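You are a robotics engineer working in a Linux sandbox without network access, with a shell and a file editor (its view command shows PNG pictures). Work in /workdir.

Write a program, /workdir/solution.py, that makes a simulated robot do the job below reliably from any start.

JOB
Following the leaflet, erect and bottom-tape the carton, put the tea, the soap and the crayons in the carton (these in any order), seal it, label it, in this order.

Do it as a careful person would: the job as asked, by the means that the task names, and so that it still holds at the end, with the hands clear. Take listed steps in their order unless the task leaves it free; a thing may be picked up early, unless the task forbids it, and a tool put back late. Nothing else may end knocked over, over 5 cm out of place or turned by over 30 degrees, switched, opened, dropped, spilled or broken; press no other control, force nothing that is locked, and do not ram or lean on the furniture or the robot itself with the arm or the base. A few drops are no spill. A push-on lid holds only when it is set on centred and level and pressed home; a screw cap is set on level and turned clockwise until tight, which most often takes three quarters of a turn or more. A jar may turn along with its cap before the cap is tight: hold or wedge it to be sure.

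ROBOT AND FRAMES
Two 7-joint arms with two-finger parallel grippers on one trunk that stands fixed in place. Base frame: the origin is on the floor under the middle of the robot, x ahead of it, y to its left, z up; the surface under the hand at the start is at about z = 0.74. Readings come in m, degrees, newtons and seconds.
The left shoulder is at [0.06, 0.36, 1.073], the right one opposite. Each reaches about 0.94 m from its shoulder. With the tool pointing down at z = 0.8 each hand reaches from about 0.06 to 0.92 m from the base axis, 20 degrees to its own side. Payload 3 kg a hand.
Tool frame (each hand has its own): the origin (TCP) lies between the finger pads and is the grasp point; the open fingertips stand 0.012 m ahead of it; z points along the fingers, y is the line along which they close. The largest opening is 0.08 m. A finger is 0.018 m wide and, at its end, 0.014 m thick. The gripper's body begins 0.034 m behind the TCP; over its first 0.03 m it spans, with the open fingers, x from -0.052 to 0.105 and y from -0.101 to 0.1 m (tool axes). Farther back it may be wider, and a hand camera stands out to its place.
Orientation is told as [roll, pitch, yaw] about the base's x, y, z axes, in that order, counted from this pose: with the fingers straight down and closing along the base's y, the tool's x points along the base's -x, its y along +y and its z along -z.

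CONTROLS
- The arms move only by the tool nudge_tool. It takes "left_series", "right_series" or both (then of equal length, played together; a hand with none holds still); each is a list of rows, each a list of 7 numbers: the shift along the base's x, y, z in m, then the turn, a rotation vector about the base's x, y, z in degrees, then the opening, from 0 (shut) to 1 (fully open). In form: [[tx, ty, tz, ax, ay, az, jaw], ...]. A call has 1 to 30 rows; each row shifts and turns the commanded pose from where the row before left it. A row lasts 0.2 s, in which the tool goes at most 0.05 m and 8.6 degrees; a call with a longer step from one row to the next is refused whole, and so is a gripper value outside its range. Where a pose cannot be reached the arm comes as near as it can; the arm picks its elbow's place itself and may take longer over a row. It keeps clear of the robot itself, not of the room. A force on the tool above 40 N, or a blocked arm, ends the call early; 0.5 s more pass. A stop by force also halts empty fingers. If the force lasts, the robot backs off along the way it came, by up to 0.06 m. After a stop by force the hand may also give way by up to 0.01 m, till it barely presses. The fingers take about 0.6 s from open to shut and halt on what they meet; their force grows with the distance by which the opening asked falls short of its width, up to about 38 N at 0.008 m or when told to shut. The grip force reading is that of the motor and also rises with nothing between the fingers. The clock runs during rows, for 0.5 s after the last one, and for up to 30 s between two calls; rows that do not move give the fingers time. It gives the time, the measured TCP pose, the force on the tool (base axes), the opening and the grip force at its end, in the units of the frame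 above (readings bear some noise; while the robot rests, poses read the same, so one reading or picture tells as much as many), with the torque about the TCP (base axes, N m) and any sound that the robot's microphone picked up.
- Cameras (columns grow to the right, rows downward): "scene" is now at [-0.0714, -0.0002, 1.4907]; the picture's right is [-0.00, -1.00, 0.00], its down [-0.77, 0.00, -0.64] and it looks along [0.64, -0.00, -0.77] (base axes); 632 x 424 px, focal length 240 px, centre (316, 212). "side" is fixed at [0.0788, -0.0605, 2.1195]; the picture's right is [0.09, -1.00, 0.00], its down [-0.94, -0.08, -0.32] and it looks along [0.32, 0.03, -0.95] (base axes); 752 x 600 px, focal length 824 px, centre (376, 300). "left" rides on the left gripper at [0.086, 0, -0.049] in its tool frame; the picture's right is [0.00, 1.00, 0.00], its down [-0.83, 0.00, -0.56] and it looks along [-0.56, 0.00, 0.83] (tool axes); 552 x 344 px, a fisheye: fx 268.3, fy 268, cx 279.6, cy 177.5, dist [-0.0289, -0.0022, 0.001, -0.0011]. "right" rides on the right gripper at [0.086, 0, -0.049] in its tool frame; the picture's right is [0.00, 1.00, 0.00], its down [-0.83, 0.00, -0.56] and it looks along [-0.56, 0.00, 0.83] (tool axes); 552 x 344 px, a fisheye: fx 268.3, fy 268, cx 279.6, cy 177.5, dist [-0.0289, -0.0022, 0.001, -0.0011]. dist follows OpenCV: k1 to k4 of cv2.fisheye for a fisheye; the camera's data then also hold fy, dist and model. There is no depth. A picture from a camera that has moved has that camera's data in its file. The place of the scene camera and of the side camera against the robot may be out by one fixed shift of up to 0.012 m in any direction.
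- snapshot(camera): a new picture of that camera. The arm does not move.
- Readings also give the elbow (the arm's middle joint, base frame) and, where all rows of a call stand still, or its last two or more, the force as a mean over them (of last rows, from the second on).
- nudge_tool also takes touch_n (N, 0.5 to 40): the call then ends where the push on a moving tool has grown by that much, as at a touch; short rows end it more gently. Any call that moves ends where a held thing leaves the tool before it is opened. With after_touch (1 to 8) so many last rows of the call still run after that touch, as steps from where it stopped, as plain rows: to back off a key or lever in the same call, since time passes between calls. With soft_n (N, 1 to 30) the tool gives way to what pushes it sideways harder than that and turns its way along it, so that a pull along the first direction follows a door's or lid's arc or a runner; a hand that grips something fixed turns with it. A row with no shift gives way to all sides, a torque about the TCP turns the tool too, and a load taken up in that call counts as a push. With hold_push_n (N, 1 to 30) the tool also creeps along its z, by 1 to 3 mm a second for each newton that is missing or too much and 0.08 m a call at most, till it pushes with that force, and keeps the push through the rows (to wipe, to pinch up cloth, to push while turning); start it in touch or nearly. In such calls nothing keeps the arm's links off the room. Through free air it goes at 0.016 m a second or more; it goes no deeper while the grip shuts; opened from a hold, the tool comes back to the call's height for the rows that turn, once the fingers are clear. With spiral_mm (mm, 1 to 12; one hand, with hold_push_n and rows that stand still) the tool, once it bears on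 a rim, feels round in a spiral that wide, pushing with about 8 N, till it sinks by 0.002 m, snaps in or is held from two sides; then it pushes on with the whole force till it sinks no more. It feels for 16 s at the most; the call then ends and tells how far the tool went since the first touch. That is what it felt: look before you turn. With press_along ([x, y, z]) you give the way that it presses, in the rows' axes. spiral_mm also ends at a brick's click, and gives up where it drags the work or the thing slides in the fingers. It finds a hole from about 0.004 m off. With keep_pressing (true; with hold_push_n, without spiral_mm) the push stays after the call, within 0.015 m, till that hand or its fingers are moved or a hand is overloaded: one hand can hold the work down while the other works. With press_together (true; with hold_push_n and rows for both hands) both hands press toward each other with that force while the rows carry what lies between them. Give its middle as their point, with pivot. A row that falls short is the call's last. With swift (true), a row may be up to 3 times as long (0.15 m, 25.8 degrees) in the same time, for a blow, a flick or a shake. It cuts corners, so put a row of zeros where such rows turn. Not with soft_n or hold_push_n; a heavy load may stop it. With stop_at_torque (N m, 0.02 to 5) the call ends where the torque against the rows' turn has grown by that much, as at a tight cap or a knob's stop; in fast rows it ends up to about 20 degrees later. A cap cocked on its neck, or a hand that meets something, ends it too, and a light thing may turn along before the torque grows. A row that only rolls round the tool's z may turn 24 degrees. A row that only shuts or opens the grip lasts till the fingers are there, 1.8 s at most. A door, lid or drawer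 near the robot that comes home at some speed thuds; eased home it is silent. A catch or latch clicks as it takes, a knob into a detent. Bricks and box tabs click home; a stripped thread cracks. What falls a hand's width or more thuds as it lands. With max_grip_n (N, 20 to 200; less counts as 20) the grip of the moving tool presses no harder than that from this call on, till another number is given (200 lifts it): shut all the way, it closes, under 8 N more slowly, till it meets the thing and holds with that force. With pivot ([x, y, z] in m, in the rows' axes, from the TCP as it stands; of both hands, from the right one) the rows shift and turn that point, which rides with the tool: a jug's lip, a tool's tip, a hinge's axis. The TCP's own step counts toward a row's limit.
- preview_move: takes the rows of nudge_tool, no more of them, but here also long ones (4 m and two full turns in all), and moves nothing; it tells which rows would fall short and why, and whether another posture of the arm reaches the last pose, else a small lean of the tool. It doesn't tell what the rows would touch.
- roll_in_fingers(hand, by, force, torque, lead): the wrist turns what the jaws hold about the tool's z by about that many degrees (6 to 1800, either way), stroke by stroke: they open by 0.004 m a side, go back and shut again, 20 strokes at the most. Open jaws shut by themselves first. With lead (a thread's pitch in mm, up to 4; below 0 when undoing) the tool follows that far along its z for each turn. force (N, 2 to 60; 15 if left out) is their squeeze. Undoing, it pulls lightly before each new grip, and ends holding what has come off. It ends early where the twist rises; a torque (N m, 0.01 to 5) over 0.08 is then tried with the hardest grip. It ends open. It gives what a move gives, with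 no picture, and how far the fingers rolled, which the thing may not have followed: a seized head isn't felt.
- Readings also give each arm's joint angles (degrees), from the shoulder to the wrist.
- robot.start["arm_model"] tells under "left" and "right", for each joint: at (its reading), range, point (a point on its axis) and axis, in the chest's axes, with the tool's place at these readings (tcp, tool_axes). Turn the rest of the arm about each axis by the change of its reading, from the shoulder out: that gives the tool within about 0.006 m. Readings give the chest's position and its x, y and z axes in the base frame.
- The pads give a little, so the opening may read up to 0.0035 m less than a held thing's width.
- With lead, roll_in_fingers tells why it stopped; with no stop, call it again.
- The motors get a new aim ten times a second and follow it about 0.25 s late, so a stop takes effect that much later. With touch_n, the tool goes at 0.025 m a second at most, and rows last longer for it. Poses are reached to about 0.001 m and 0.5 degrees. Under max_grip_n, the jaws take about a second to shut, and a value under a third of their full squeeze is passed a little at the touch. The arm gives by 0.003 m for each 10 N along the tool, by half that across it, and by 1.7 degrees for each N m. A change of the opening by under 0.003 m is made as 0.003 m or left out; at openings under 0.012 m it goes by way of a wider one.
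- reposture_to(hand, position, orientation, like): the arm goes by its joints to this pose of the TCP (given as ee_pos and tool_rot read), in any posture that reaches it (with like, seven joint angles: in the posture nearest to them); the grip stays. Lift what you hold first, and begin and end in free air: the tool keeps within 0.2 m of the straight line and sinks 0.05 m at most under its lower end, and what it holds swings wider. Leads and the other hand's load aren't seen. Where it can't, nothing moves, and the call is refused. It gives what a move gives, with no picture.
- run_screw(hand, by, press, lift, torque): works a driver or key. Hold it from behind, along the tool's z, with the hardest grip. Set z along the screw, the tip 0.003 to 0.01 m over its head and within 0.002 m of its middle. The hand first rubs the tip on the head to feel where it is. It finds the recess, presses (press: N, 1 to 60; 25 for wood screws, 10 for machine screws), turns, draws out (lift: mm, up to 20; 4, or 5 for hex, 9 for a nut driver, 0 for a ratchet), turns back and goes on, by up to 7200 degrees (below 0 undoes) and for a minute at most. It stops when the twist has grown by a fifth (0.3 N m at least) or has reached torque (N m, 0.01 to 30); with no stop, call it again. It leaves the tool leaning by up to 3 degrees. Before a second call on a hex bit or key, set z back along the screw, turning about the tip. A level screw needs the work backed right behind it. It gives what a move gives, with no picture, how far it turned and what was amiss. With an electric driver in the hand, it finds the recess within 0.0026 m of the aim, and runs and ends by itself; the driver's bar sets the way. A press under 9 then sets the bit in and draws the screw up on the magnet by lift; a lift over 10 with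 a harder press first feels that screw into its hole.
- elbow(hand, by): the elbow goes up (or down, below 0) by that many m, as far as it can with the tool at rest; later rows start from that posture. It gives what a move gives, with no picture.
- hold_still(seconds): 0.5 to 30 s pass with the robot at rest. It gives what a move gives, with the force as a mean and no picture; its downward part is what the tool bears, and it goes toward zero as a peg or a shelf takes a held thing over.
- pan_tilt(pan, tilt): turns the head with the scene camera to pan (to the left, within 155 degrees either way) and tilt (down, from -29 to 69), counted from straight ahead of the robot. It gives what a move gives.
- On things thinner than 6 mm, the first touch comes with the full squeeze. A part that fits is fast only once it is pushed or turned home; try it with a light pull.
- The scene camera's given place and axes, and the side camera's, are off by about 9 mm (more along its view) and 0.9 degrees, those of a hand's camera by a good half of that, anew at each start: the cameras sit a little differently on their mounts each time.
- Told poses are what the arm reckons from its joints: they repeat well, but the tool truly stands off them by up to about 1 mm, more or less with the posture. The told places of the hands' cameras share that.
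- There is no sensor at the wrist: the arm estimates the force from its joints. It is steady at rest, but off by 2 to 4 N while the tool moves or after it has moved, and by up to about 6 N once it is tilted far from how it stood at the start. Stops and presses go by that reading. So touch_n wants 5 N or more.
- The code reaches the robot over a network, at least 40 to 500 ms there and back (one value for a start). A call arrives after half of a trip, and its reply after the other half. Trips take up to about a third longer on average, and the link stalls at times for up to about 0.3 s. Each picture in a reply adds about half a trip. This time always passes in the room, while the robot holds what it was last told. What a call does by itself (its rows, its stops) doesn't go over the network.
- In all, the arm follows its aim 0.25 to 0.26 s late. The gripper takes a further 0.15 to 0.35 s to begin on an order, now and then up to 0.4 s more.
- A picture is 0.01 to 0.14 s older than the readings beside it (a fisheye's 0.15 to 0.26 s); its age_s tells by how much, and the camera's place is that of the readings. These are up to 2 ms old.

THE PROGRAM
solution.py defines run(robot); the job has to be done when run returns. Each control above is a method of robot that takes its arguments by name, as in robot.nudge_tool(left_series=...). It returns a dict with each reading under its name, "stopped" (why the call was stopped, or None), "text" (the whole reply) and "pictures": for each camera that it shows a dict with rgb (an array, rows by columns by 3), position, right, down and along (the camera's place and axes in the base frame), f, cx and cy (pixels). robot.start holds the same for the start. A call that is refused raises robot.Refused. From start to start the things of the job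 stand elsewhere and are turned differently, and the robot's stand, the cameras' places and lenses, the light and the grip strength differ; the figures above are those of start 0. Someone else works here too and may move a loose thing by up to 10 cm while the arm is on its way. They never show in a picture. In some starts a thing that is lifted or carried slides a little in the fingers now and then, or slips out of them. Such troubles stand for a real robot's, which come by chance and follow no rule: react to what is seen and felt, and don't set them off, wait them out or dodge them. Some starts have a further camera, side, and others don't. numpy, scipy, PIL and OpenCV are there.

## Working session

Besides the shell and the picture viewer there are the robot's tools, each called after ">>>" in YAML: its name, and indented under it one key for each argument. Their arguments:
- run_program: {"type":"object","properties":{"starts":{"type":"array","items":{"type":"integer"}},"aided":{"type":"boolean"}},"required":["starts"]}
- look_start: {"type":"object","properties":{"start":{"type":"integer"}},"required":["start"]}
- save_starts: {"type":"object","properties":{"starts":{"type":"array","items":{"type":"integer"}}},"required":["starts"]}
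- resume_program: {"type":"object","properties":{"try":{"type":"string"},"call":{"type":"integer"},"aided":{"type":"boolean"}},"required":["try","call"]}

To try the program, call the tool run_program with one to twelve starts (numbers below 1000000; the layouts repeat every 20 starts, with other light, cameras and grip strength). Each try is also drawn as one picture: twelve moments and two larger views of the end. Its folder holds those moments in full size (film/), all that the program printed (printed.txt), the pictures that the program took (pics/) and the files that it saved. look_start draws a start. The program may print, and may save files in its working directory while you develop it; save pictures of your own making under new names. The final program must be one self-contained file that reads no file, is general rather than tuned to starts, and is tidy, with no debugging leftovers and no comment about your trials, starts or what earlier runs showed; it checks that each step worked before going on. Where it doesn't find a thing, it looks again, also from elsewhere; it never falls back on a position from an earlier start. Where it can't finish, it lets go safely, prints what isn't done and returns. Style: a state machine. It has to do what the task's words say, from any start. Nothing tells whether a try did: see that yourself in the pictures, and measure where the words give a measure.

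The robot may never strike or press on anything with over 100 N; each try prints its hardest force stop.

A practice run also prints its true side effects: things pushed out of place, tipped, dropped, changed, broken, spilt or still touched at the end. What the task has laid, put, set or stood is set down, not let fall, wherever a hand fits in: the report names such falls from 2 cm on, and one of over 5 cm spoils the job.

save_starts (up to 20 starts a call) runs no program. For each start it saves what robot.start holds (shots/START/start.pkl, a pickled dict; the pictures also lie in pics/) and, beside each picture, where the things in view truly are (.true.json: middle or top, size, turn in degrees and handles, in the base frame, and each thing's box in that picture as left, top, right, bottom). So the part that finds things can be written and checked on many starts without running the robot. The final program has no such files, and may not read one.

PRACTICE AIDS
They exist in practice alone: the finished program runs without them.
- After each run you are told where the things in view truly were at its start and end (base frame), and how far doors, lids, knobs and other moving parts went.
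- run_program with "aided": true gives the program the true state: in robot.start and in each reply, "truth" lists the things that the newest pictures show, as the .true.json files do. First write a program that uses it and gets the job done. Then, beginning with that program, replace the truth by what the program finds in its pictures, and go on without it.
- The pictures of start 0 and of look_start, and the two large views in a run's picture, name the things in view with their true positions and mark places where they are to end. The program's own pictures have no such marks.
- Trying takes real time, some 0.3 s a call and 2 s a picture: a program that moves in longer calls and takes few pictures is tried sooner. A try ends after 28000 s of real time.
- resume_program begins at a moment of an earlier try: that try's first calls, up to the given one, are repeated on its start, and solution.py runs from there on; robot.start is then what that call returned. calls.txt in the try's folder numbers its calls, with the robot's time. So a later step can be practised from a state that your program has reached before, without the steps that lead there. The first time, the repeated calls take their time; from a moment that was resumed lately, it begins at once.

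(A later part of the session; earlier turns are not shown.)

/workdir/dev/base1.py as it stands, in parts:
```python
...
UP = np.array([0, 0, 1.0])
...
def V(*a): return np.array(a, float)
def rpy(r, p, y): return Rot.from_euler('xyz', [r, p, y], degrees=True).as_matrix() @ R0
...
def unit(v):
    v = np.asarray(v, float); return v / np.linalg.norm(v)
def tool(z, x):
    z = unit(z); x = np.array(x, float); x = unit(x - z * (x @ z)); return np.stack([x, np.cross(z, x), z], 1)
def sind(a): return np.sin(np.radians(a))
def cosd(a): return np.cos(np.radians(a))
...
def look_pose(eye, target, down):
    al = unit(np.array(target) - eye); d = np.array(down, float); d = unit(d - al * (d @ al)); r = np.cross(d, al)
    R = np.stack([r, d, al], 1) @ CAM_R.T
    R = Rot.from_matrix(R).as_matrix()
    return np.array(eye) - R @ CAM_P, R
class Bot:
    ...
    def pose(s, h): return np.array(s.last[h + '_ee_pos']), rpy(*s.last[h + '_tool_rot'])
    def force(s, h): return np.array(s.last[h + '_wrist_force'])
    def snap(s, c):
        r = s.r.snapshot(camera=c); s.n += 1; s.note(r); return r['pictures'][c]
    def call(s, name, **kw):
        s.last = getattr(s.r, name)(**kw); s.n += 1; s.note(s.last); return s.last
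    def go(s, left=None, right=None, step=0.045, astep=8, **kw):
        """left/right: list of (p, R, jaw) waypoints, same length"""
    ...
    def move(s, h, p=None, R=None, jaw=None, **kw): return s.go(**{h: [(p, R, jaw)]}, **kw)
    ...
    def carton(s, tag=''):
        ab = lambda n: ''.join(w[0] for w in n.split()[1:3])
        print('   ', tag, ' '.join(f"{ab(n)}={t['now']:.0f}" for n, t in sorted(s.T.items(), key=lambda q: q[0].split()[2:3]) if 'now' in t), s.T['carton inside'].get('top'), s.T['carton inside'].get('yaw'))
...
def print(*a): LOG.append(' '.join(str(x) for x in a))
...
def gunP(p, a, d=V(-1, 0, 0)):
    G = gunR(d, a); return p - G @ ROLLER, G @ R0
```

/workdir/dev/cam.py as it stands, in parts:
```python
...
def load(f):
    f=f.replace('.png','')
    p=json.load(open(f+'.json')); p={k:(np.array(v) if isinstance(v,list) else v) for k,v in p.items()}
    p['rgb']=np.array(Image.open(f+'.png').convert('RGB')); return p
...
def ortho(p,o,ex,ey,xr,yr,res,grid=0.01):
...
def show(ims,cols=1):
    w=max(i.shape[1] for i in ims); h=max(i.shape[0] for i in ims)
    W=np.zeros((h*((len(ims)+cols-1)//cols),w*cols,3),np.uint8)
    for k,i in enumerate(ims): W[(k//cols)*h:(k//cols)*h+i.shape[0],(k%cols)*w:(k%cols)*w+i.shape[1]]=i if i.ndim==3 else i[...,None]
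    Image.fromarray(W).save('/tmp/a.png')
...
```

View /tmp/a.png

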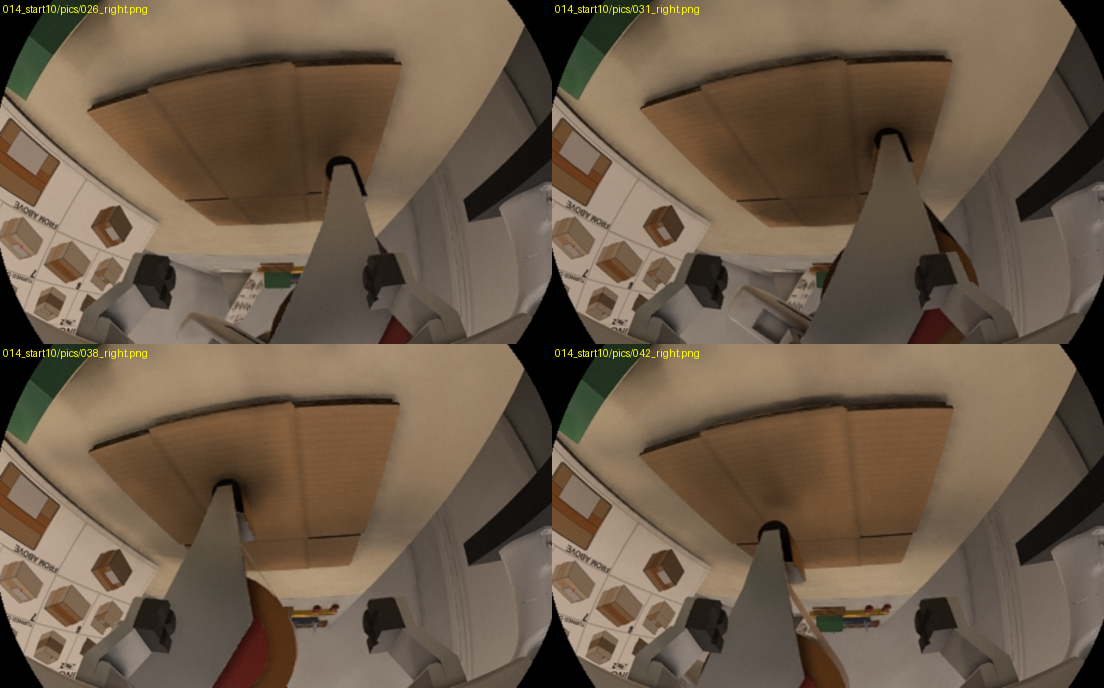

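```bash
cd /workdir/dev; cat > e9.py <<'EOF'
def main(b):
    def rep(t): 
        print(t, b.n, np.round((b.pose('left')[0] - b.cmd['left'][0]) * 1000, 1), b.force('left'), b.last['left_ft_torque'], b.last['left_width'], b.T['carton inside']['top'], b.T['red tape gun']['centre'])
    y = 0.17
    b.move('left', *gunP(V(0.6, y, 0.79), 70))
    b.move('right', *look_pose(V(0.58, -0.03, 0.88), V(0.62, y, 0.78), V(0, 0, 1)))
    b.snap('right'); rep('air')
    for z in (0.763, 0.761, 0.759, 0.757):
        b.move('left', *gunP(V(0.6, y, z), 70), step=0.005); rep(z)
    for x in (0.61, 0.63, 0.66):
        b.move('left', *gunP(V(x, y, z), 70), step=0.005); rep(x)
    b.snap('right')
    for z in (0.77, 0.78, 0.8):
        b.move('left', *gunP(V(x, y, z), 70), step=0.005); rep(z)
    b.snap('right')
EOF
cat base1.py e9.py > ../solution.py
```

```text
(no output)
```

>>> resume_program:
  try: "013_start10"
  call: 18
  aided: true

```text
start 10: the program ran to its end; ended at 40 s after 15 calls; force stops 0; side effects: return gun is still touched; picture: runs/015_start10/film.png
truly, at the start (base frame, m): tea middle [0.734, -0.096, 0.77], turned 19.0 degrees; carton inside top [0.594, 0.245, 0.813], turned -88.0 degrees; soap middle [0.515, -0.2, 0.757], turned -90.0 degrees; crayons middle [0.497, -0.355, 0.754], turned -38.0 degrees; return waybill middle [0.665, -0.24, 0.815], turned -90.0 degrees; carton left bottom flap middle [0.555, 0.274, 0.748], turned to 0.0 degrees (shut 90.0, open 0.0); carton front bottom flap middle [0.552, 0.244, 0.742], turned to 0.0 degrees (shut 90.0, open 0.0); carton left wall middle [0.637, 0.277, 0.748], turned to 2.0 degrees (shut 90.0, open 0.0); carton back bottom flap middle [0.557, 0.104, 0.751], turned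 to 0.0 degrees (shut 90.0, open 0.0); label feeder middle [0.691, -0.24, 0.777], turned -90.0 degrees; carton right bottom flap middle [0.562, 0.074, 0.744], turned to -0.0 degrees (shut 90.0, open 0.0); red tape gun middle [0.634, 0.454, 0.769], turned 10.0 degrees; carton back wall middle [0.644, 0.107, 0.751], turned to 178.0 degrees (shut 90.0, open 0.0); carton left top flap middle [0.72, 0.28, 0.748], turned to 0.0 degrees (shut 90.0, open 0.0); carton front top flap middle [0.725, 0.25, 0.742], turned to 0.0 degrees (shut 90.0, open 0.0); carton right wall middle [0.645, 0.077, 0.744], turned to 2.0 degrees (shut 90.0, open 0.0)
truly, at the end (base frame, m): tea middle [0.734, -0.096, 0.77], turned 19.0 degrees; carton inside top [0.594, 0.245, 0.813], turned -88.0 degrees; soap middle [0.515, -0.2, 0.757], turned -90.0 degrees; crayons middle [0.497, -0.355, 0.754], turned -38.0 degrees; return waybill middle [0.665, -0.24, 0.815], turned -90.0 degrees; red tape gun middle [0.657, 0.169, 0.951], turned -180.0 degrees; carton right bottom flap middle [0.562, 0.074, 0.744], turned to 0.0 degrees (shut 90.0, open 0.0); carton back bottom flap middle [0.557, 0.104, 0.751], turned to 0.0 degrees (shut 90.0, open 0.0); carton back wall middle [0.644, 0.107, 0.751], turned to 178.0 degrees (shut 90.0, open 0.0); carton right wall middle [0.645, 0.077, 0.744], turned to 2.0 degrees (shut 90.0, open 0.0); carton right top flap middle [0.727, 0.08, 0.744], turned to -0.0 degrees (shut 90.0, open 0.0); carton back top flap middle [0.73, 0.11, 0.751], turned to 0.0 degrees (shut 90.0, open 0.0); carton front bottom flap middle [0.552, 0.244, 0.742], turned to 0.1 degrees (shut 90.0, open 0.0); carton left bottom flap middle [0.555, 0.274, 0.748], turned to 0.0 degrees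 (shut 90.0, open 0.0); carton left wall middle [0.637, 0.277, 0.748], turned to 2.0 degrees (shut 90.0, open 0.0); carton left top flap middle [0.72, 0.28, 0.748], turned to 0.0 degrees (shut 90.0, open 0.0)
truly, parts that move: carton left bottom flap turns from 90 (shut) to 0 (open) degrees: 0 at the start, 0 to 0 on the way, 0 at the end; carton front bottom flap turns from 90 (shut) to 0 (open) degrees: 0 at the start, 0 to 0.1 on the way, 0.1 at the end; carton left wall turns from 90 (shut) to 0 (open) degrees: 2 at the start, 2 to 2 on the way, 2 at the end; carton back bottom flap turns from 90 (shut) to 0 (open) degrees: 0 at the start, 0 to 0 on the way, 0 at the end; carton right bottom flap turns from 90 (shut) to 0 (open) degrees: -0 at the start, -0 to -0 on the way, 0 at the end; carton back wall turns from 90 (shut) to 0 (open) degrees: 178 at the start, 178 to 178 on the way, 178 at the end; carton left top flap turns from 90 (shut) to 0 (open) degrees: 0 at the start, 0 to 0 on the way, 0 at the end; carton front top flap turns from 90 (shut) to 0 (open) degrees: 0 at the start, 0 to 0 on the way, 0 at the end
```

```bash
cd /workdir; bash L; bash M 3 1 right
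```

```text
/workdir/runs/015_start10
air 3 [-0.2 -0.1 -0.2] [ 1.5  0.4 -3.4] [0.47, -0.13, 0.03] 0.0218 [0.594, 0.245, 0.813] [0.597, 0.169, 0.942]
0.763 4 [ 0.1 -0.1 -0.4] [ 1.5 -0.3 -2.8] [0.31, -0.04, -0.02] 0.0218 [0.594, 0.245, 0.813] [0.597, 0.169, 0.914]
0.761 5 [ 0.3 -0.3  1.4] [ 1.9 -0.6  2.6] [0.37, -0.03, -0.02] 0.0218 [0.594, 0.245, 0.813] [0.597, 0.168, 0.914]
0.759 6 [ 0.2 -0.4  3.3] [ 2.4 -0.1  8.3] [0.38, -0.01, -0.04] 0.0218 [0.594, 0.245, 0.813] [0.597, 0.168, 0.914]
0.757 7 [ 1.  -0.7  5.1] [ 2.1  0.1 12.3] [0.4, 0.1, -0.06] 0.0218 [0.594, 0.245, 0.813] [0.598, 0.168, 0.914]
0.61 8 [-0.6 -0.6  4.5] [-0.3 -1.  11.8] [0.22, 0.59, 0.04] 0.0218 [0.594, 0.245, 0.813] [0.605, 0.168, 0.914]
0.63 9 [-0.7 -0.9  4.6] [-0.5  0.5 10.7] [0.2, 0.59, -0.2] 0.0218 [0.594, 0.245, 0.813] [0.625, 0.168, 0.914]
0.66 10 [-0.5 -0.6  4.6] [ 0.  -0.4 10.7] [0.27, 0.26, -0.11] 0.0218 [0.594, 0.245, 0.813] [0.656, 0.168, 0.914]
0.77 12 [-0.4  0.  -0.9] [ 1.7 -1.1 -4.8] [0.2, -0.23, -0.11] 0.0218 [0.594, 0.245, 0.813] [0.656, 0.169, 0.921]
0.78 13 [-0.3  0.1 -0.6] [ 1.1  0.7 -5.6] [0.14, -0.14, -0.24] 0.0218 [0.594, 0.245, 0.813] [0.656, 0.169, 0.931]
0.8 14 [ 0.1  0.3 -0.8] [ 1.6  0.4 -5. ] [0.02, -0.21, -0.27] 0.0218 [0.594, 0.245, 0.813] [0.657, 0.169, 0.951]
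```

View /tmp/a.png

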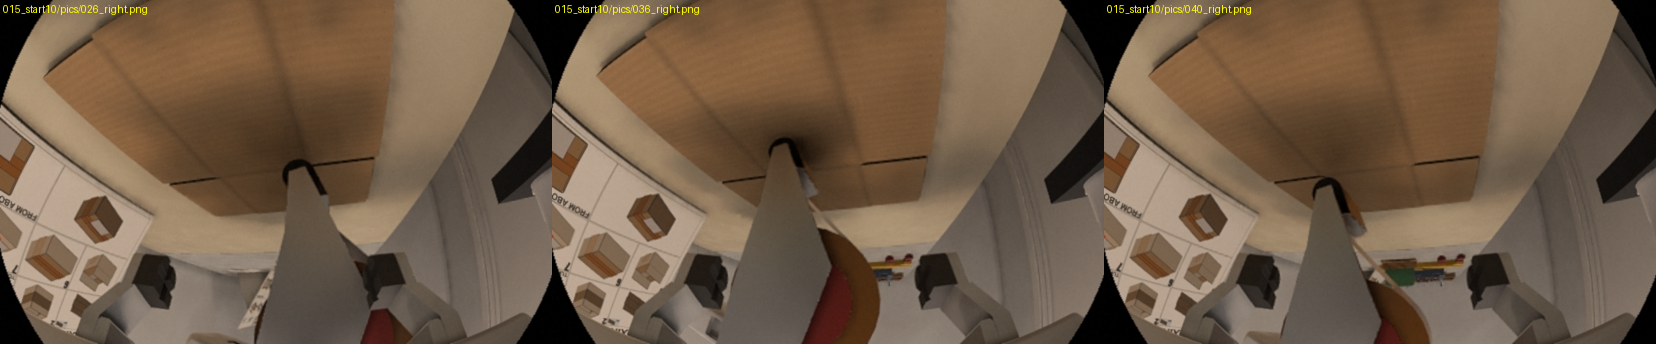

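```bash
cd /workdir/dev; cat > e9.py <<'EOF'
def main(b):
    def rep(t): 
        print(t, b.n, np.round((b.pose('left')[0] - b.cmd['left'][0]) * 1000, 1), b.force('left'), b.last['left_ft_torque'], b.last['left_width'], b.T['carton inside']['top'], b.T['red tape gun']['centre'])
    y = 0.277
    b.move('left', *gunP(V(0.64, y, 0.79), 70))
    b.move('right', *look_pose(V(0.6, 0.08, 0.88), V(0.65, y, 0.78), V(0, 0, 1)))
    b.snap('right'); rep('air')
    for a, z in ((45, 0.755), (90, 0.756), (125, 0.755)):
        b.move('left', *gunP(V(0.64, y, 0.79), a))
        b.move('left', *gunP(V(0.64, y, z), a), step=0.005); rep(z)
        for x in (0.65, 0.685):
            b.move('left', *gunP(V(x, y, z), a), step=0.005); rep(x)
        b.snap('right')
        b.move('left', *gunP(V(x, y, 0.79), a), step=0.005); rep('up')
    b.snap('right')
EOF
cat base1.py e9.py > ../solution.py
```

```text
(no output)
```

>>> resume_program:
  try: "013_start10"
  call: 18
  aided: true

```text
start 10: the program ran to its end; ended at 56 s after 22 calls; force stops 0; side effects: return gun is still touched; picture: runs/016_start10/film.png
truly, at the start (base frame, m): tea middle [0.734, -0.096, 0.77], turned 19.0 degrees; carton inside top [0.594, 0.245, 0.813], turned -88.0 degrees; soap middle [0.515, -0.2, 0.757], turned -90.0 degrees; crayons middle [0.497, -0.355, 0.754], turned -38.0 degrees; return waybill middle [0.665, -0.24, 0.815], turned -90.0 degrees; carton left bottom flap middle [0.555, 0.274, 0.748], turned to 0.0 degrees (shut 90.0, open 0.0); carton front bottom flap middle [0.552, 0.244, 0.742], turned to 0.0 degrees (shut 90.0, open 0.0); carton left wall middle [0.637, 0.277, 0.748], turned to 2.0 degrees (shut 90.0, open 0.0); carton back bottom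 flap middle [0.557, 0.104, 0.751], turned to 0.0 degrees (shut 90.0, open 0.0); label feeder middle [0.691, -0.24, 0.777], turned -90.0 degrees; carton right bottom flap middle [0.562, 0.074, 0.744], turned to -0.0 degrees (shut 90.0, open 0.0); red tape gun middle [0.634, 0.454, 0.769], turned 10.0 degrees; carton back wall middle [0.644, 0.107, 0.751], turned to 178.0 degrees (shut 90.0, open 0.0); carton left top flap middle [0.72, 0.28, 0.748], turned to 0.0 degrees (shut 90.0, open 0.0); carton front top flap middle [0.725, 0.25, 0.742], turned to 0.0 degrees (shut 90.0, open 0.0); carton right wall middle [0.645, 0.077, 0.744], turned to 2.0 degrees (shut 90.0, open 0.0)
truly, at the end (base frame, m): tea middle [0.734, -0.096, 0.77], turned 19.0 degrees; carton inside top [0.594, 0.245, 0.813], turned -88.0 degrees; soap middle [0.515, -0.2, 0.757], turned -90.0 degrees; crayons middle [0.497, -0.355, 0.754], turned -38.0 degrees; return waybill middle [0.665, -0.24, 0.815], turned -90.0 degrees; red tape gun middle [0.558, 0.276, 0.875], turned 0.0 degrees; carton back wall middle [0.644, 0.107, 0.751], turned to 178.0 degrees (shut 90.0, open 0.0); carton back bottom flap middle [0.557, 0.104, 0.751], turned to 0.0 degrees (shut 90.0, open 0.0); carton left bottom flap middle [0.555, 0.274, 0.748], turned to 0.0 degrees (shut 90.0, open 0.0); carton left wall middle [0.637, 0.277, 0.748], turned to 2.0 degrees (shut 90.0, open 0.0); carton front bottom flap middle [0.552, 0.244, 0.742], turned to 0.0 degrees (shut 90.0, open 0.0); carton back top flap middle [0.73, 0.11, 0.751], turned to 0.0 degrees (shut 90.0, open 0.0); carton front top flap middle [0.725, 0.25, 0.742], turned to 0.1 degrees (shut 90.0, open 0.0); carton left top flap middle [0.72, 0.28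, 0.748], turned to 0.3 degrees (shut 90.0, open 0.0); leaflet middle [0.969, 0.13, 0.873], turned -90.0 degrees; label feeder middle [0.691, -0.24, 0.777], turned -90.0 degrees
truly, parts that move: carton left bottom flap turns from 90 (shut) to 0 (open) degrees: 0 at the start, 0 to 0 on the way, 0 at the end; carton front bottom flap turns from 90 (shut) to 0 (open) degrees: 0 at the start, 0 to 0 on the way, 0 at the end; carton left wall turns from 90 (shut) to 0 (open) degrees: 2 at the start, 2 to 2 on the way, 2 at the end; carton back bottom flap turns from 90 (shut) to 0 (open) degrees: 0 at the start, 0 to 0 on the way, 0 at the end; carton right bottom flap turns from 90 (shut) to 0 (open) degrees: -0 at the start, -0 to -0 on the way, -0 at the end; carton back wall turns from 90 (shut) to 0 (open) degrees: 178 at the start, 178 to 178 on the way, 178 at the end; carton left top flap turns from 90 (shut) to 0 (open) degrees: 0 at the start, 0 to 0.3 on the way, 0.3 at the end; carton front top flap turns from 90 (shut) to 0 (open) degrees: 0 at the start, 0 to 0.1 on the way, 0.1 at the end
```

```bash
cd /workdir; bash L; bash M 3 0.9 right
```

```text
/workdir/runs/016_start10
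air 3 [ 0.  -0.2  0. ] [ 1.8 -0.6 -4.7] [0.02, -0.19, 0.02] 0.0218 [0.594, 0.245, 0.813] [0.637, 0.276, 0.942]
0.755 5 [-0.3  0.   1.9] [ 2.2 -0.5  2.6] [0.16, 0.2, 0.0] 0.0218 [0.594, 0.245, 0.813] [0.701, 0.275, 0.896]
0.65 6 [-0.1 -0.2  1. ] [ 1.2 -0.3  2.3] [0.06, 0.37, 0.0] 0.0218 [0.594, 0.245, 0.813] [0.711, 0.275, 0.896]
0.685 7 [-0.3 -0.1  0.5] [ 1.1 -0.4  2.8] [0.02, 0.67, -0.11] 0.0218 [0.594, 0.245, 0.813] [0.746, 0.276, 0.895]
up 9 [ 0.2 -0.1 -0.8] [ 0.5 -0.5 -4.2] [0.23, -0.32, -0.06] 0.0218 [0.594, 0.245, 0.813] [0.746, 0.275, 0.928]
0.756 11 [ 1.  -0.2  5.2] [-0.3  0.6 13.7] [0.36, -0.36, -0.02] 0.0218 [0.594, 0.245, 0.813] [0.587, 0.275, 0.903]
0.65 12 [ 0.4 -0.2  5.4] [-0.8 -0.3 12.3] [0.22, -0.34, 0.0] 0.0218 [0.594, 0.245, 0.813] [0.596, 0.276, 0.903]
0.685 13 [ 0.1 -0.7  5.4] [-0.8 -0.1  9.6] [0.04, -0.37, -0.02] 0.0218 [0.594, 0.245, 0.813] [0.631, 0.275, 0.903]
up 15 [-0.1  0.1 -0.2] [ 1.3 -0.5 -5.9] [0.0, -0.04, -0.29] 0.0218 [0.594, 0.245, 0.813] [0.63, 0.276, 0.932]
0.755 17 [ 1.  -1.   2.3] [ 2.  -1.   4.1] [0.17, -0.98, -0.2] 0.0221 [0.594, 0.245, 0.813] [0.517, 0.275, 0.843]
0.65 18 [-0.2 -0.3  2.1] [ 0.1 -1.2  2.8] [-0.02, -0.78, 0.06] 0.0221 [0.594, 0.245, 0.813] [0.526, 0.275, 0.843]
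0.685 19 [0.  0.1 2.1] [-0.1  0.2  3.3] [0.03, -0.75, -0.16] 0.0221 [0.594, 0.245, 0.813] [0.561, 0.276, 0.843]
up 21 [-0.2 -0.2  0.1] [ 1.1 -1.1 -4.9] [0.25, -0.09, 0.07] 0.0218 [0.594, 0.245, 0.813] [0.558, 0.276, 0.875]
```

View /tmp/a.png

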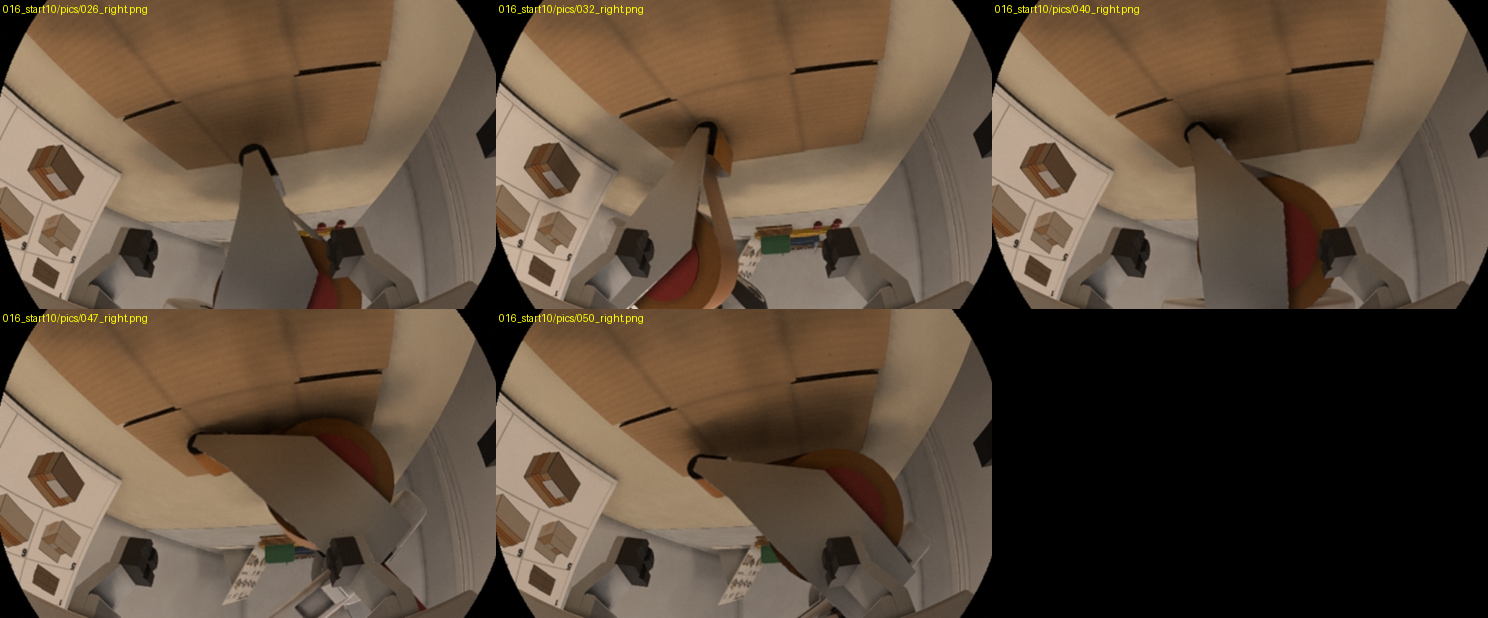

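```bash
cd /workdir/dev; cat > lay.py <<'EOF'
from cam import *
import glob
ims=[]
for i in range(20):
    p=load(f'../shots/{i}/pics/000_scene'); T={}
    for f in glob.glob(f'../shots/{i}/pics/*.true.json'):
        for t in json.load(open(f))['things']: T[t['name']]=t
    res=0.004
    im=ortho(p,[0,0,0.74],[0,-1,0],[1,0,0],(-0.75,0.55),(0.2,1.05),res,0).copy()
    px=lambda q:(int((0.75-q[1])/res),int((1.05-q[0])/res))
    def box(c,yaw,x0,x1,y0,y1,col):
        a=np.radians(yaw); ex=np.array([np.cos(a),np.sin(a)]); ey=np.array([-ex[1],ex[0]])
        cv2.polylines(im,[np.array([px(np.array(c[:2])+x*ex+y*ey) for x,y in ((x0,y0),(x1,y0),(x1,y1),(x0,y1))])],True,col,1)
    for n,t in T.items():
        if 'size' in t and 'centre' in t and n!='carton': s=t['size']; box(t['centre'],t['yaw'],-s[0]/2,s[0]/2,-s[1]/2,s[1]/2,(255,0,0))
    if 'carton inside' in T: t=T['carton inside']; box(t['top'],t['yaw'],-0.1,0.24,-0.077,0.165,(0,0,255))
    for x in (0.4,0.6,0.8):
        for y in (-0.4,-0.2,0,0.2,0.4,0.6): cv2.circle(im,px((x,y)),2 if y==0 else 1,(0,0,0),-1)
    cv2.putText(im,str(i),(3,205),0,0.6,(255,255,0),2)
    ims.append(im)
show(ims,5)
EOF
python3 lay.py
```

```text
(no output)
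```

View /tmp/a.png

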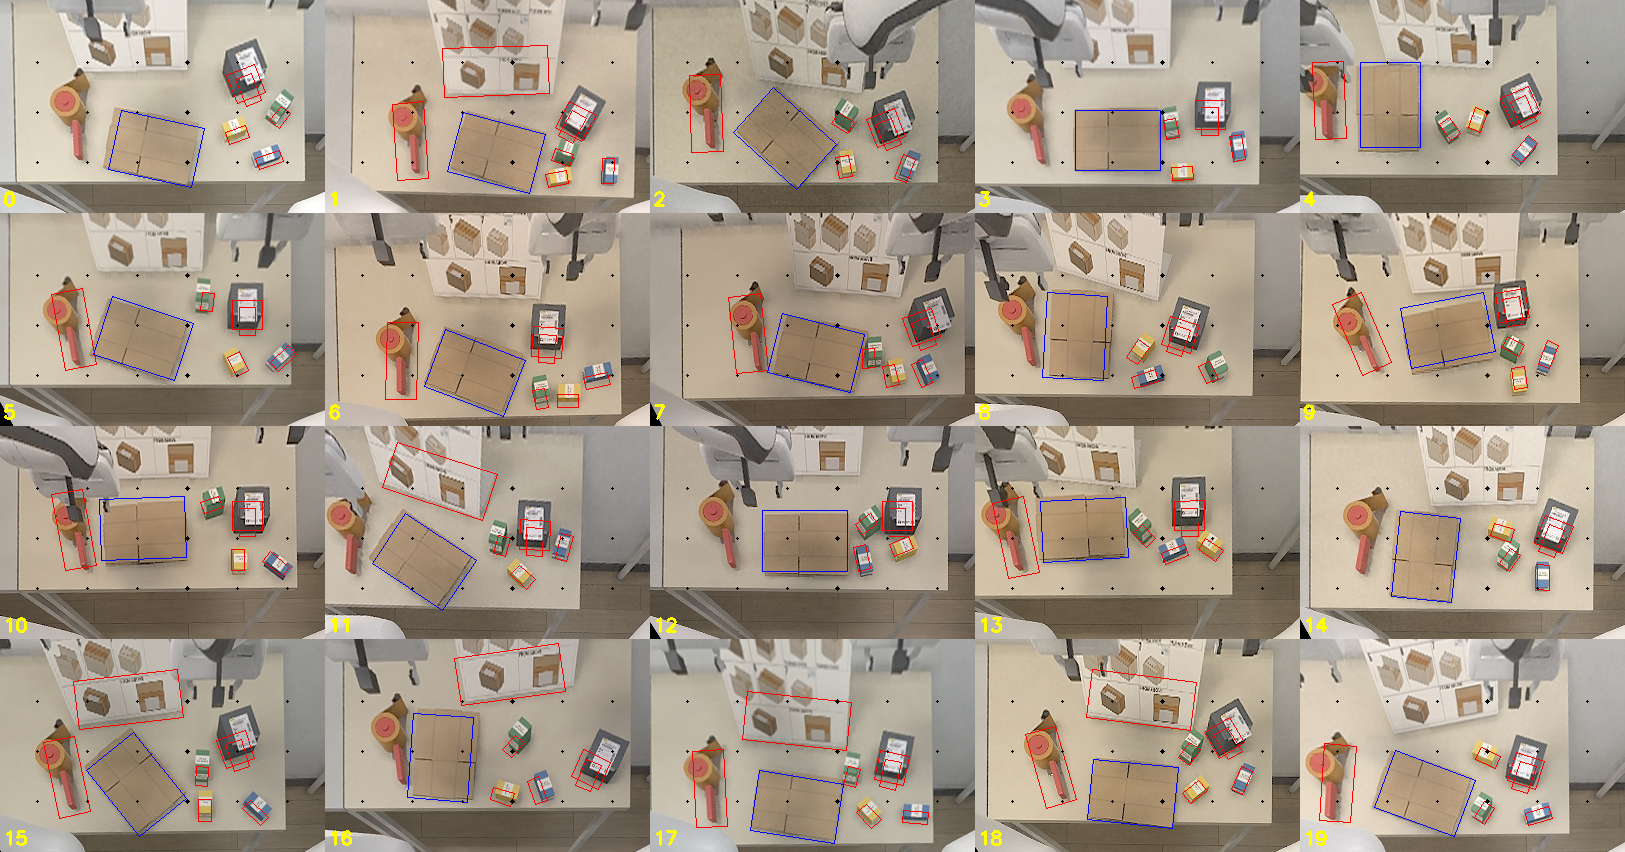

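```bash
cd /workdir/dev; cat >> base1.py <<'EOF'
def lean(u, t, cam=-1):
    u = unit(u); return tool(u * sind(t) - UP * cosd(t), cam * (u * cosd(t) + UP * sind(t)))
def at(p, R, off=(0, 0, 0.012)): return p - R @ np.array(off, float), R
EOF
cat > e10.py <<'EOF'
def main(b):
    c = V(0.639, 0.247, 0.74); ex = V(cosd(-88), sind(-88), 0); ey = np.cross(UP, ex)
    C = lambda x, y, z: c + x * ex + y * ey + z * UP
    RA = lean(ex - 0.6 * ey, 25); RB = lean(ey, 0)
    b.go(left=[([0.5, 0.45, 1.05], rpy(0, 0, -88), 0.8)], right=[([0.5, -0.2, 1.0], RB, 0.0)])
    b.snap('side'); b.snap('scene')
    b.go(left=[at(C(0.11, 0.07, 0.1), RA), at(C(0.11, 0.07, 0.022), RA)], right=[at(C(0.18, -0.14, 0.1), RB), at(C(0.18, -0.14, 0.002), RB)])
    b.move('left', *at(C(0.11, 0.07, 0.005), RA), step=0.004); b.rep(); b.carton()
    b.move('right', *at(C(0.18, -0.116, 0.008), RB, (-0.009, 0, 0.006)), step=0.004); b.rep(); b.carton()
    for a, t, r in ((10, 0, 0.065), (20, 8, 0.065), (35, 20, 0.066), (55, 32, 0.068), (65, 32, 0.06), (80, 32, 0.057), (95, 32, 0.057), (110, 32, 0.057)):
        b.move('right', *at(C(0.18, -0.051 - r * cosd(a), 0.008 + r * sind(a)), lean(ey, t), (-0.009, 0, 0.006)), step=0.006); b.rep(a, ['right']); b.carton()
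    b.snap('scene')
    RB = lean(ey - 0.6 * ex, 32)
    b.go(right=[at(C(0.18, -0.12, 0.06), lean(ey, 32)), at(C(0.18, -0.14, 0.03), RB)]); b.carton('rel')
    b.call('hold_still', seconds=10); b.carton('rel')
EOF
cat base1.py e10.py > ../solution.py; python3 dry.py 10 -v
```

```text
call 1: gap 0.299 table 0.263 err 0.000 lim 29 [  7 -16 -18 139  -6  57 -95] [ 14  -8   6 139   1  49  17]
call 4: gap 0.067 table 0.034 err 0.000 lim 36 [  14   53   -2   83   31   56 -126] [ 33  42  10 110 -14  29  51]
call 5: gap 0.078 table 0.017 err 0.000 lim 44 [  14   55   -1   82   31   55 -126]
call 6: gap 0.069 table 0.017 err 0.000 lim 56 [ 32  43  10 108 -14  31  50]
call 7: gap 0.063 table 0.017 err 0.000 lim 57 [ 32  41  11 108 -14  32  49]
call 8: gap 0.070 table 0.017 err 0.000 lim 57 [ 38  39   5 112 -20  24  57]
call 9: gap 0.088 table 0.017 err 0.000 lim 47 [ 51  37 -10 116 -31  14  71]
call 10: gap 0.113 table 0.017 err 0.000 lim 30 [ 69  40 -30 117 -43   5  89]
call 11: gap 0.105 table 0.017 err 0.000 lim 31 [ 67  41 -29 115 -42   6  87]
call 12: gap 0.092 table 0.017 err 0.000 lim 33 [ 64  42 -27 112 -41   7  85]
call 13: gap 0.080 table 0.017 err 0.000 lim 35 [ 61  43 -25 110 -40   8  83]
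call 14: gap 0.067 table 0.017 err 0.000 lim 37 [ 58  44 -23 108 -39   8  81]
call 16: gap 0.104 table 0.017 err 0.000 lim 8 [ 78  49 -44 121 -57 -25  82]
```

>>> run_program:
  starts: [10]
  aided: true

```text
start 10: the program ran to its end; ended at 31 s after 17 calls; force stops 0; side effects: return box back is still touched; return box back top is still touched; picture: runs/017_start10/film.png
truly, at the start (base frame, m): tea middle [0.734, -0.096, 0.77], turned 19.0 degrees; carton inside top [0.594, 0.245, 0.813], turned -88.0 degrees; soap middle [0.515, -0.2, 0.757], turned -90.0 degrees; crayons middle [0.497, -0.355, 0.754], turned -38.0 degrees; return waybill middle [0.665, -0.24, 0.815], turned -90.0 degrees; carton left bottom flap middle [0.555, 0.274, 0.748], turned to 0.0 degrees (shut 90.0, open 0.0); carton front bottom flap middle [0.552, 0.244, 0.742], turned to 0.0 degrees (shut 90.0, open 0.0); carton left wall middle [0.637, 0.277, 0.748], turned to 2.0 degrees (shut 90.0, open 0.0); carton back bottom flap middle [0.557, 0.104, 0.751], turned to 0.0 degrees (shut 90.0, open 0.0); label feeder middle [0.691, -0.24, 0.777], turned -90.0 degrees; carton right bottom flap middle [0.562, 0.074, 0.744], turned to -0.0 degrees (shut 90.0, open 0.0); red tape gun middle [0.634, 0.454, 0.769], turned 10.0 degrees; carton back wall middle [0.644, 0.107, 0.751], turned to 178.0 degrees (shut 90.0, open 0.0); carton left top flap middle [0.72, 0.28, 0.748], turned to 0.0 degrees (shut 90.0, open 0.0); carton front top flap middle [0.725, 0.25, 0.742], turned to 0.0 degrees (shut 90.0, open 0.0); carton right wall middle [0.645, 0.077, 0.744], turned to 2.0 degrees (shut 90.0, open 0.0)
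truly, at the end (base frame, m): carton middle [0.636, 0.244, 0.742], turned -83.0 degrees; tea middle [0.734, -0.096, 0.77], turned 19.0 degrees; carton inside top [0.592, 0.238, 0.814], turned -83.0 degrees; soap middle [0.515, -0.2, 0.757], turned -90.0 degrees; crayons middle [0.497, -0.355, 0.754], turned -38.0 degrees; return waybill middle [0.665, -0.24, 0.815], turned -90.0 degrees; carton back top flap middle [0.74, 0.116, 0.75], turned to 0.4 degrees (shut 90.0, open 0.0); carton back wall middle [0.654, 0.105, 0.75], turned to 178.0 degrees (shut 90.0, open 0.0); carton right bottom flap middle [0.576, 0.065, 0.744], turned to -0.1 degrees (shut 90.0, open 0.0); carton back bottom flap middle [0.581, 0.096, 0.778], turned to -49.3 degrees (shut 90.0, open 0.0); carton right wall middle [0.658, 0.075, 0.744], turned to 2.0 degrees (shut 90.0, open 0.0); carton front top flap middle [0.722, 0.255, 0.743], turned to 1.5 degrees (shut 90.0, open 0.0); carton left top flap middle [0.714, 0.284, 0.749], turned to -1.3 degrees (shut 90.0, open 0.0); carton left wall middle [0.633, 0.274, 0.748], turned to 2.0 degrees (shut 90.0, open 0.0); carton front bottom flap middle [0.551, 0.233, 0.742], turned to -0.0 degrees (shut 90.0, open 0.0); carton left bottom flap middle [0.551, 0.263, 0.748], turned to 0.0 degrees (shut 90.0, open 0.0)
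truly, parts that move: carton left bottom flap turns from 90 (shut) to 0 (open) degrees: 0 at the start, 0 to 0 on the way, 0 at the end; carton front bottom flap turns from 90 (shut) to 0 (open) degrees: 0 at the start, 0 to 0 on the way, -0 at the end; carton left wall turns from 90 (shut) to 0 (open) degrees: 2 at the start, 2 to 2 on the way, 2 at the end; carton back bottom flap turns from 90 (shut) to 0 (open) degrees: 0 at the start, -100.8 to 0.6 on the way, -49.3 at the end; carton right bottom flap turns from 90 (shut) to 0 (open) degrees: -0 at the start, -0.2 to -0 on the way, -0.1 at the end; carton back wall turns from 90 (shut) to 0 (open) degrees: 178 at the start, 178 to 178 on the way, 178 at the end; carton left top flap turns from 90 (shut) to 0 (open) degrees: 0 at the start, -4.3 to 0 on the way, -1.3 at the end; carton front top flap turns from 90 (shut) to 0 (open) degrees: 0 at the start, 0 to 4.9 on the way, 1.5 at the end
```

```bash
cd /workdir; bash L; tail -2 $(ls -d runs/* | tail -1)/calls.txt
```

```text
/workdir/runs/017_start10
5  | l [0.7163 0.1437 0.7664] e[ 1.  -0.2 10.5] F[-7.9 -0.4 20.8] w0.0644 | r [0.5048 0.0608 0.7533] e[-0.6 -1.4 -0.7] F[1.1 1.8 0.7] w0.0
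     lb=0 fb=0 bb=0 rb=-0 lt=0 ft=0 bt=0 lw=2 bw=178 rw=2 [0.595, 0.245, 0.814] -88.0
6  | l [0.7178 0.1442 0.7663] e[ 2.5  0.3 10.4] F[-2.4 -0.9 20.4] w0.0644 | r [0.5171 0.0613 0.7536] e[-3.3 -1.4 -0.4] F[-7.5 -0.4  2.2] w0.0
     lb=0 fb=0 bb=1 rb=-0 lt=0 ft=0 bt=0 lw=2 bw=178 rw=2 [0.596, 0.245, 0.814] -88.0
7 10 | r [0.5184 0.0609 0.7625] e[-2.9 -1.9 -2.8] F[-5.1 -1.1 -3.2] w0.0
     lb=0 fb=0 bb=-4 rb=-0 lt=-1 ft=1 bt=-0 lw=2 bw=178 rw=2 [0.598, 0.245, 0.815] -88.0
8 20 | r [0.5203 0.0608 0.7726] e[-3.2 -2.1 -2.3] F[-5.7 -0.6 -2.6] w0.0
     lb=0 fb=-0 bb=-9 rb=-0 lt=-2 ft=3 bt=-2 lw=2 bw=178 rw=2 [0.601, 0.245, 0.818] -87.0
9 35 | r [0.5259 0.0601 0.7851] e[-3.9 -3.  -3.3] F[-9.9 -4.4 -1.5] w0.0
     lb=0 fb=-0 bb=-16 rb=-0 lt=-4 ft=5 bt=-4 lw=2 bw=178 rw=2 [0.604, 0.245, 0.821] -87.0
10 55 | r [0.5419 0.0621 0.8026] e[-2.6 -1.5 -1.4] F[-5.3 -4.1  1.2] w0.0
     lb=0 fb=-0 bb=-40 rb=-0 lt=-3 ft=4 bt=-3 lw=2 bw=178 rw=2 [0.602, 0.245, 0.82] -86.0
11 65 | r [0.5559 0.0629 0.8019] e[-2.3 -1.2 -0.8] F[-4.9 -1.7  2. ] w0.0
     lb=0 fb=-0 bb=-52 rb=-0 lt=-2 ft=2 bt=-1 lw=2 bw=178 rw=2 [0.598, 0.243, 0.816] -85.0
12 80 | r [0.5701 0.0634 0.8043] e[-3.5 -1.2 -0.2] F[-7.4 -3.3  2.9] w0.0
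     lb=0 fb=-0 bb=-65 rb=-0 lt=-1 ft=2 bt=-1 lw=2 bw=178 rw=2 [0.596, 0.241, 0.815] -84.0
13 95 | r [0.5857 0.0645 0.8062] e[-2.8 -0.6  1.1] F[-6.6 -3.2  2.8] w0.0
     lb=0 fb=-0 bb=-84 rb=-0 lt=-1 ft=2 bt=0 lw=2 bw=178 rw=2 [0.594, 0.24, 0.814] -84.0
14 110 | r [0.6007 0.0651 0.8037] e[-2.3 -0.5  1.8] F[-4.4 -2.   4.3] w0.0
     lb=0 fb=-0 bb=-101 rb=-0 lt=-1 ft=2 bt=0 lw=2 bw=178 rw=2 [0.593, 0.238, 0.814] -83.0
    rel lb=0 fb=-0 bb=-49 rb=-0 lt=-1 ft=2 bt=0 lw=2 bw=178 rw=2 [0.592, 0.238, 0.814] -83.0
    rel lb=0 fb=-0 bb=-49 rb=-0 lt=-1 ft=2 bt=0 lw=2 bw=178 rw=2 [0.592, 0.238, 0.814] -83.0
16 20.8 s nudge_tool
17 31.4 s hold_still
```

```bash
cd /workdir/dev; cat > e11.py <<'EOF'
def main(b):
    c = V(0.636, 0.244, 0.74); ex = V(cosd(-83), sind(-83), 0); ey = np.cross(UP, ex)
    C = lambda x, y, z: c + x * ex + y * ey + z * UP
    b.snap('side'); b.snap('scene')
    b.cmd['left'] = b.cmd['left'][0] - UP * 0.0104, b.cmd['left'][1]
    RB = b.cmd['right'][1]
    P = lambda a, t=32, r=0.057: at(C(0.18, -0.051 - r * cosd(a), 0.008 + r * sind(a)), lean(ey, t), (-0.009, 0, 0.006))
    b.go(right=[P(35), P(60), P(80), P(104)], step=0.01); b.rep(); b.carton()
    b.call('hold_still', seconds=20); b.rep(); b.carton()
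    b.go(right=[P(70), P(35)], step=0.01); b.rep(); b.carton()
    b.go(right=[at(C(0.18, -0.14, 0.02), RB), at(C(0.18, -0.105, 0.018), RB), at(C(0.18, -0.105, 0.0), RB)], step=0.01); b.rep(); b.carton()
    RA = lean(ex, 0)
    b.go(left=[(b.cmd['left'][0] + UP * 0.1,), at(C(-0.115, -0.02, 0.1), RA) + (0.3,), at(C(-0.115, -0.02, 0.003), RA)]); b.rep(); b.carton()
    b.move('right', *at(C(0.18, -0.105, -0.004), RB)); b.rep(); b.carton()
    for a, t in ((2, 0), (6, 0), (12, 5), (20, 15), (30, 25), (40, 30)):
        b.move('left', *at(C(0.1 - 0.194 * cosd(a), -0.02, 0.0036 + 0.194 * sind(a)), lean(ex, t), (-0.009, 0, 0.005)), step=0.005); b.rep(a); b.carton()
    b.snap('scene'); b.snap('side')
    b.move('left', b.cmd['left'][0] - ex * 0.07); b.rep(); b.carton('rel')
EOF
cat base1.py e11.py > ../solution.py
```

```text
(no output)
```

>>> resume_program:
  try: "017_start10"
  call: 17
  aided: true

```text
start 10: the program ran to its end; ended at 76 s after 17 calls; force stops 0; side effects: return box right bottom is still touched; picture: runs/018_start10/film.png
truly, at the start (base frame, m): tea middle [0.734, -0.096, 0.77], turned 19.0 degrees; carton inside top [0.594, 0.245, 0.813], turned -88.0 degrees; soap middle [0.515, -0.2, 0.757], turned -90.0 degrees; crayons middle [0.497, -0.355, 0.754], turned -38.0 degrees; return waybill middle [0.665, -0.24, 0.815], turned -90.0 degrees; carton left bottom flap middle [0.555, 0.274, 0.748], turned to 0.0 degrees (shut 90.0, open 0.0); carton front bottom flap middle [0.552, 0.244, 0.742], turned to 0.0 degrees (shut 90.0, open 0.0); carton left wall middle [0.637, 0.277, 0.748], turned to 2.0 degrees (shut 90.0, open 0.0); carton back bottom flap middle [0.557, 0.104, 0.751], turned to 0.0 degrees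 (shut 90.0, open 0.0); label feeder middle [0.691, -0.24, 0.777], turned -90.0 degrees; carton right bottom flap middle [0.562, 0.074, 0.744], turned to -0.0 degrees (shut 90.0, open 0.0); red tape gun middle [0.634, 0.454, 0.769], turned 10.0 degrees; carton back wall middle [0.644, 0.107, 0.751], turned to 178.0 degrees (shut 90.0, open 0.0); carton left top flap middle [0.72, 0.28, 0.748], turned to 0.0 degrees (shut 90.0, open 0.0); carton front top flap middle [0.725, 0.25, 0.742], turned to 0.0 degrees (shut 90.0, open 0.0); carton right wall middle [0.645, 0.077, 0.744], turned to 2.0 degrees (shut 90.0, open 0.0)
truly, at the end (base frame, m): carton middle [0.637, 0.243, 0.751], turned -83.0 degrees; tea middle [0.734, -0.096, 0.77], turned 19.0 degrees; carton inside top [0.594, 0.23, 0.823], turned -83.0 degrees; soap middle [0.515, -0.2, 0.757], turned -90.0 degrees; crayons middle [0.497, -0.355, 0.754], turned -38.0 degrees; return waybill middle [0.665, -0.24, 0.815], turned -90.0 degrees; carton right bottom flap middle [0.578, 0.064, 0.742], turned to -0.2 degrees (shut 90.0, open 0.0); carton back bottom flap middle [0.59, 0.092, 0.787], turned to -63.0 degrees (shut 90.0, open 0.0); carton right wall middle [0.659, 0.074, 0.742], turned to 5.4 degrees (shut 90.0, open 0.0); carton back wall middle [0.656, 0.104, 0.755], turned to 174.6 degrees (shut 90.0, open 0.0); carton left wall middle [0.633, 0.272, 0.764], turned to 5.4 degrees (shut 90.0, open 0.0); red tape gun middle [0.634, 0.454, 0.769], turned 10.0 degrees; carton left bottom flap middle [0.552, 0.261, 0.764], turned to 0.0 degrees (shut 90.0, open 0.0); carton left top flap middle [0.715, 0.283, 0.765], turned to -1.1 degrees (shut 90.0, open 0.0); carton front bottom flap middle [0.552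, 0.232, 0.751], turned to -0.0 degrees (shut 90.0, open 0.0); carton right top flap middle [0.741, 0.085, 0.742], turned to 0.1 degrees (shut 90.0, open 0.0)
truly, parts that move: carton left bottom flap turns from 90 (shut) to 0 (open) degrees: 0 at the start, 0 to 0 on the way, 0 at the end; carton front bottom flap turns from 90 (shut) to 0 (open) degrees: 0 at the start, 0 to 0 on the way, -0 at the end; carton left wall turns from 90 (shut) to 0 (open) degrees: 2 at the start, 2 to 41.3 on the way, 5.4 at the end; carton back bottom flap turns from 90 (shut) to 0 (open) degrees: 0 at the start, -107.5 to 0.6 on the way, -63 at the end; carton right bottom flap turns from 90 (shut) to 0 (open) degrees: -0 at the start, -0.2 to 0.4 on the way, -0.2 at the end; carton back wall turns from 90 (shut) to 0 (open) degrees: 178 at the start, 138.7 to 178 on the way, 174.6 at the end; carton left top flap turns from 90 (shut) to 0 (open) degrees: 0 at the start, -4.3 to 0 on the way, -1.1 at the end; carton front top flap turns from 90 (shut) to 0 (open) degrees: 0 at the start, 0 to 4.9 on the way, 1.3 at the end
```

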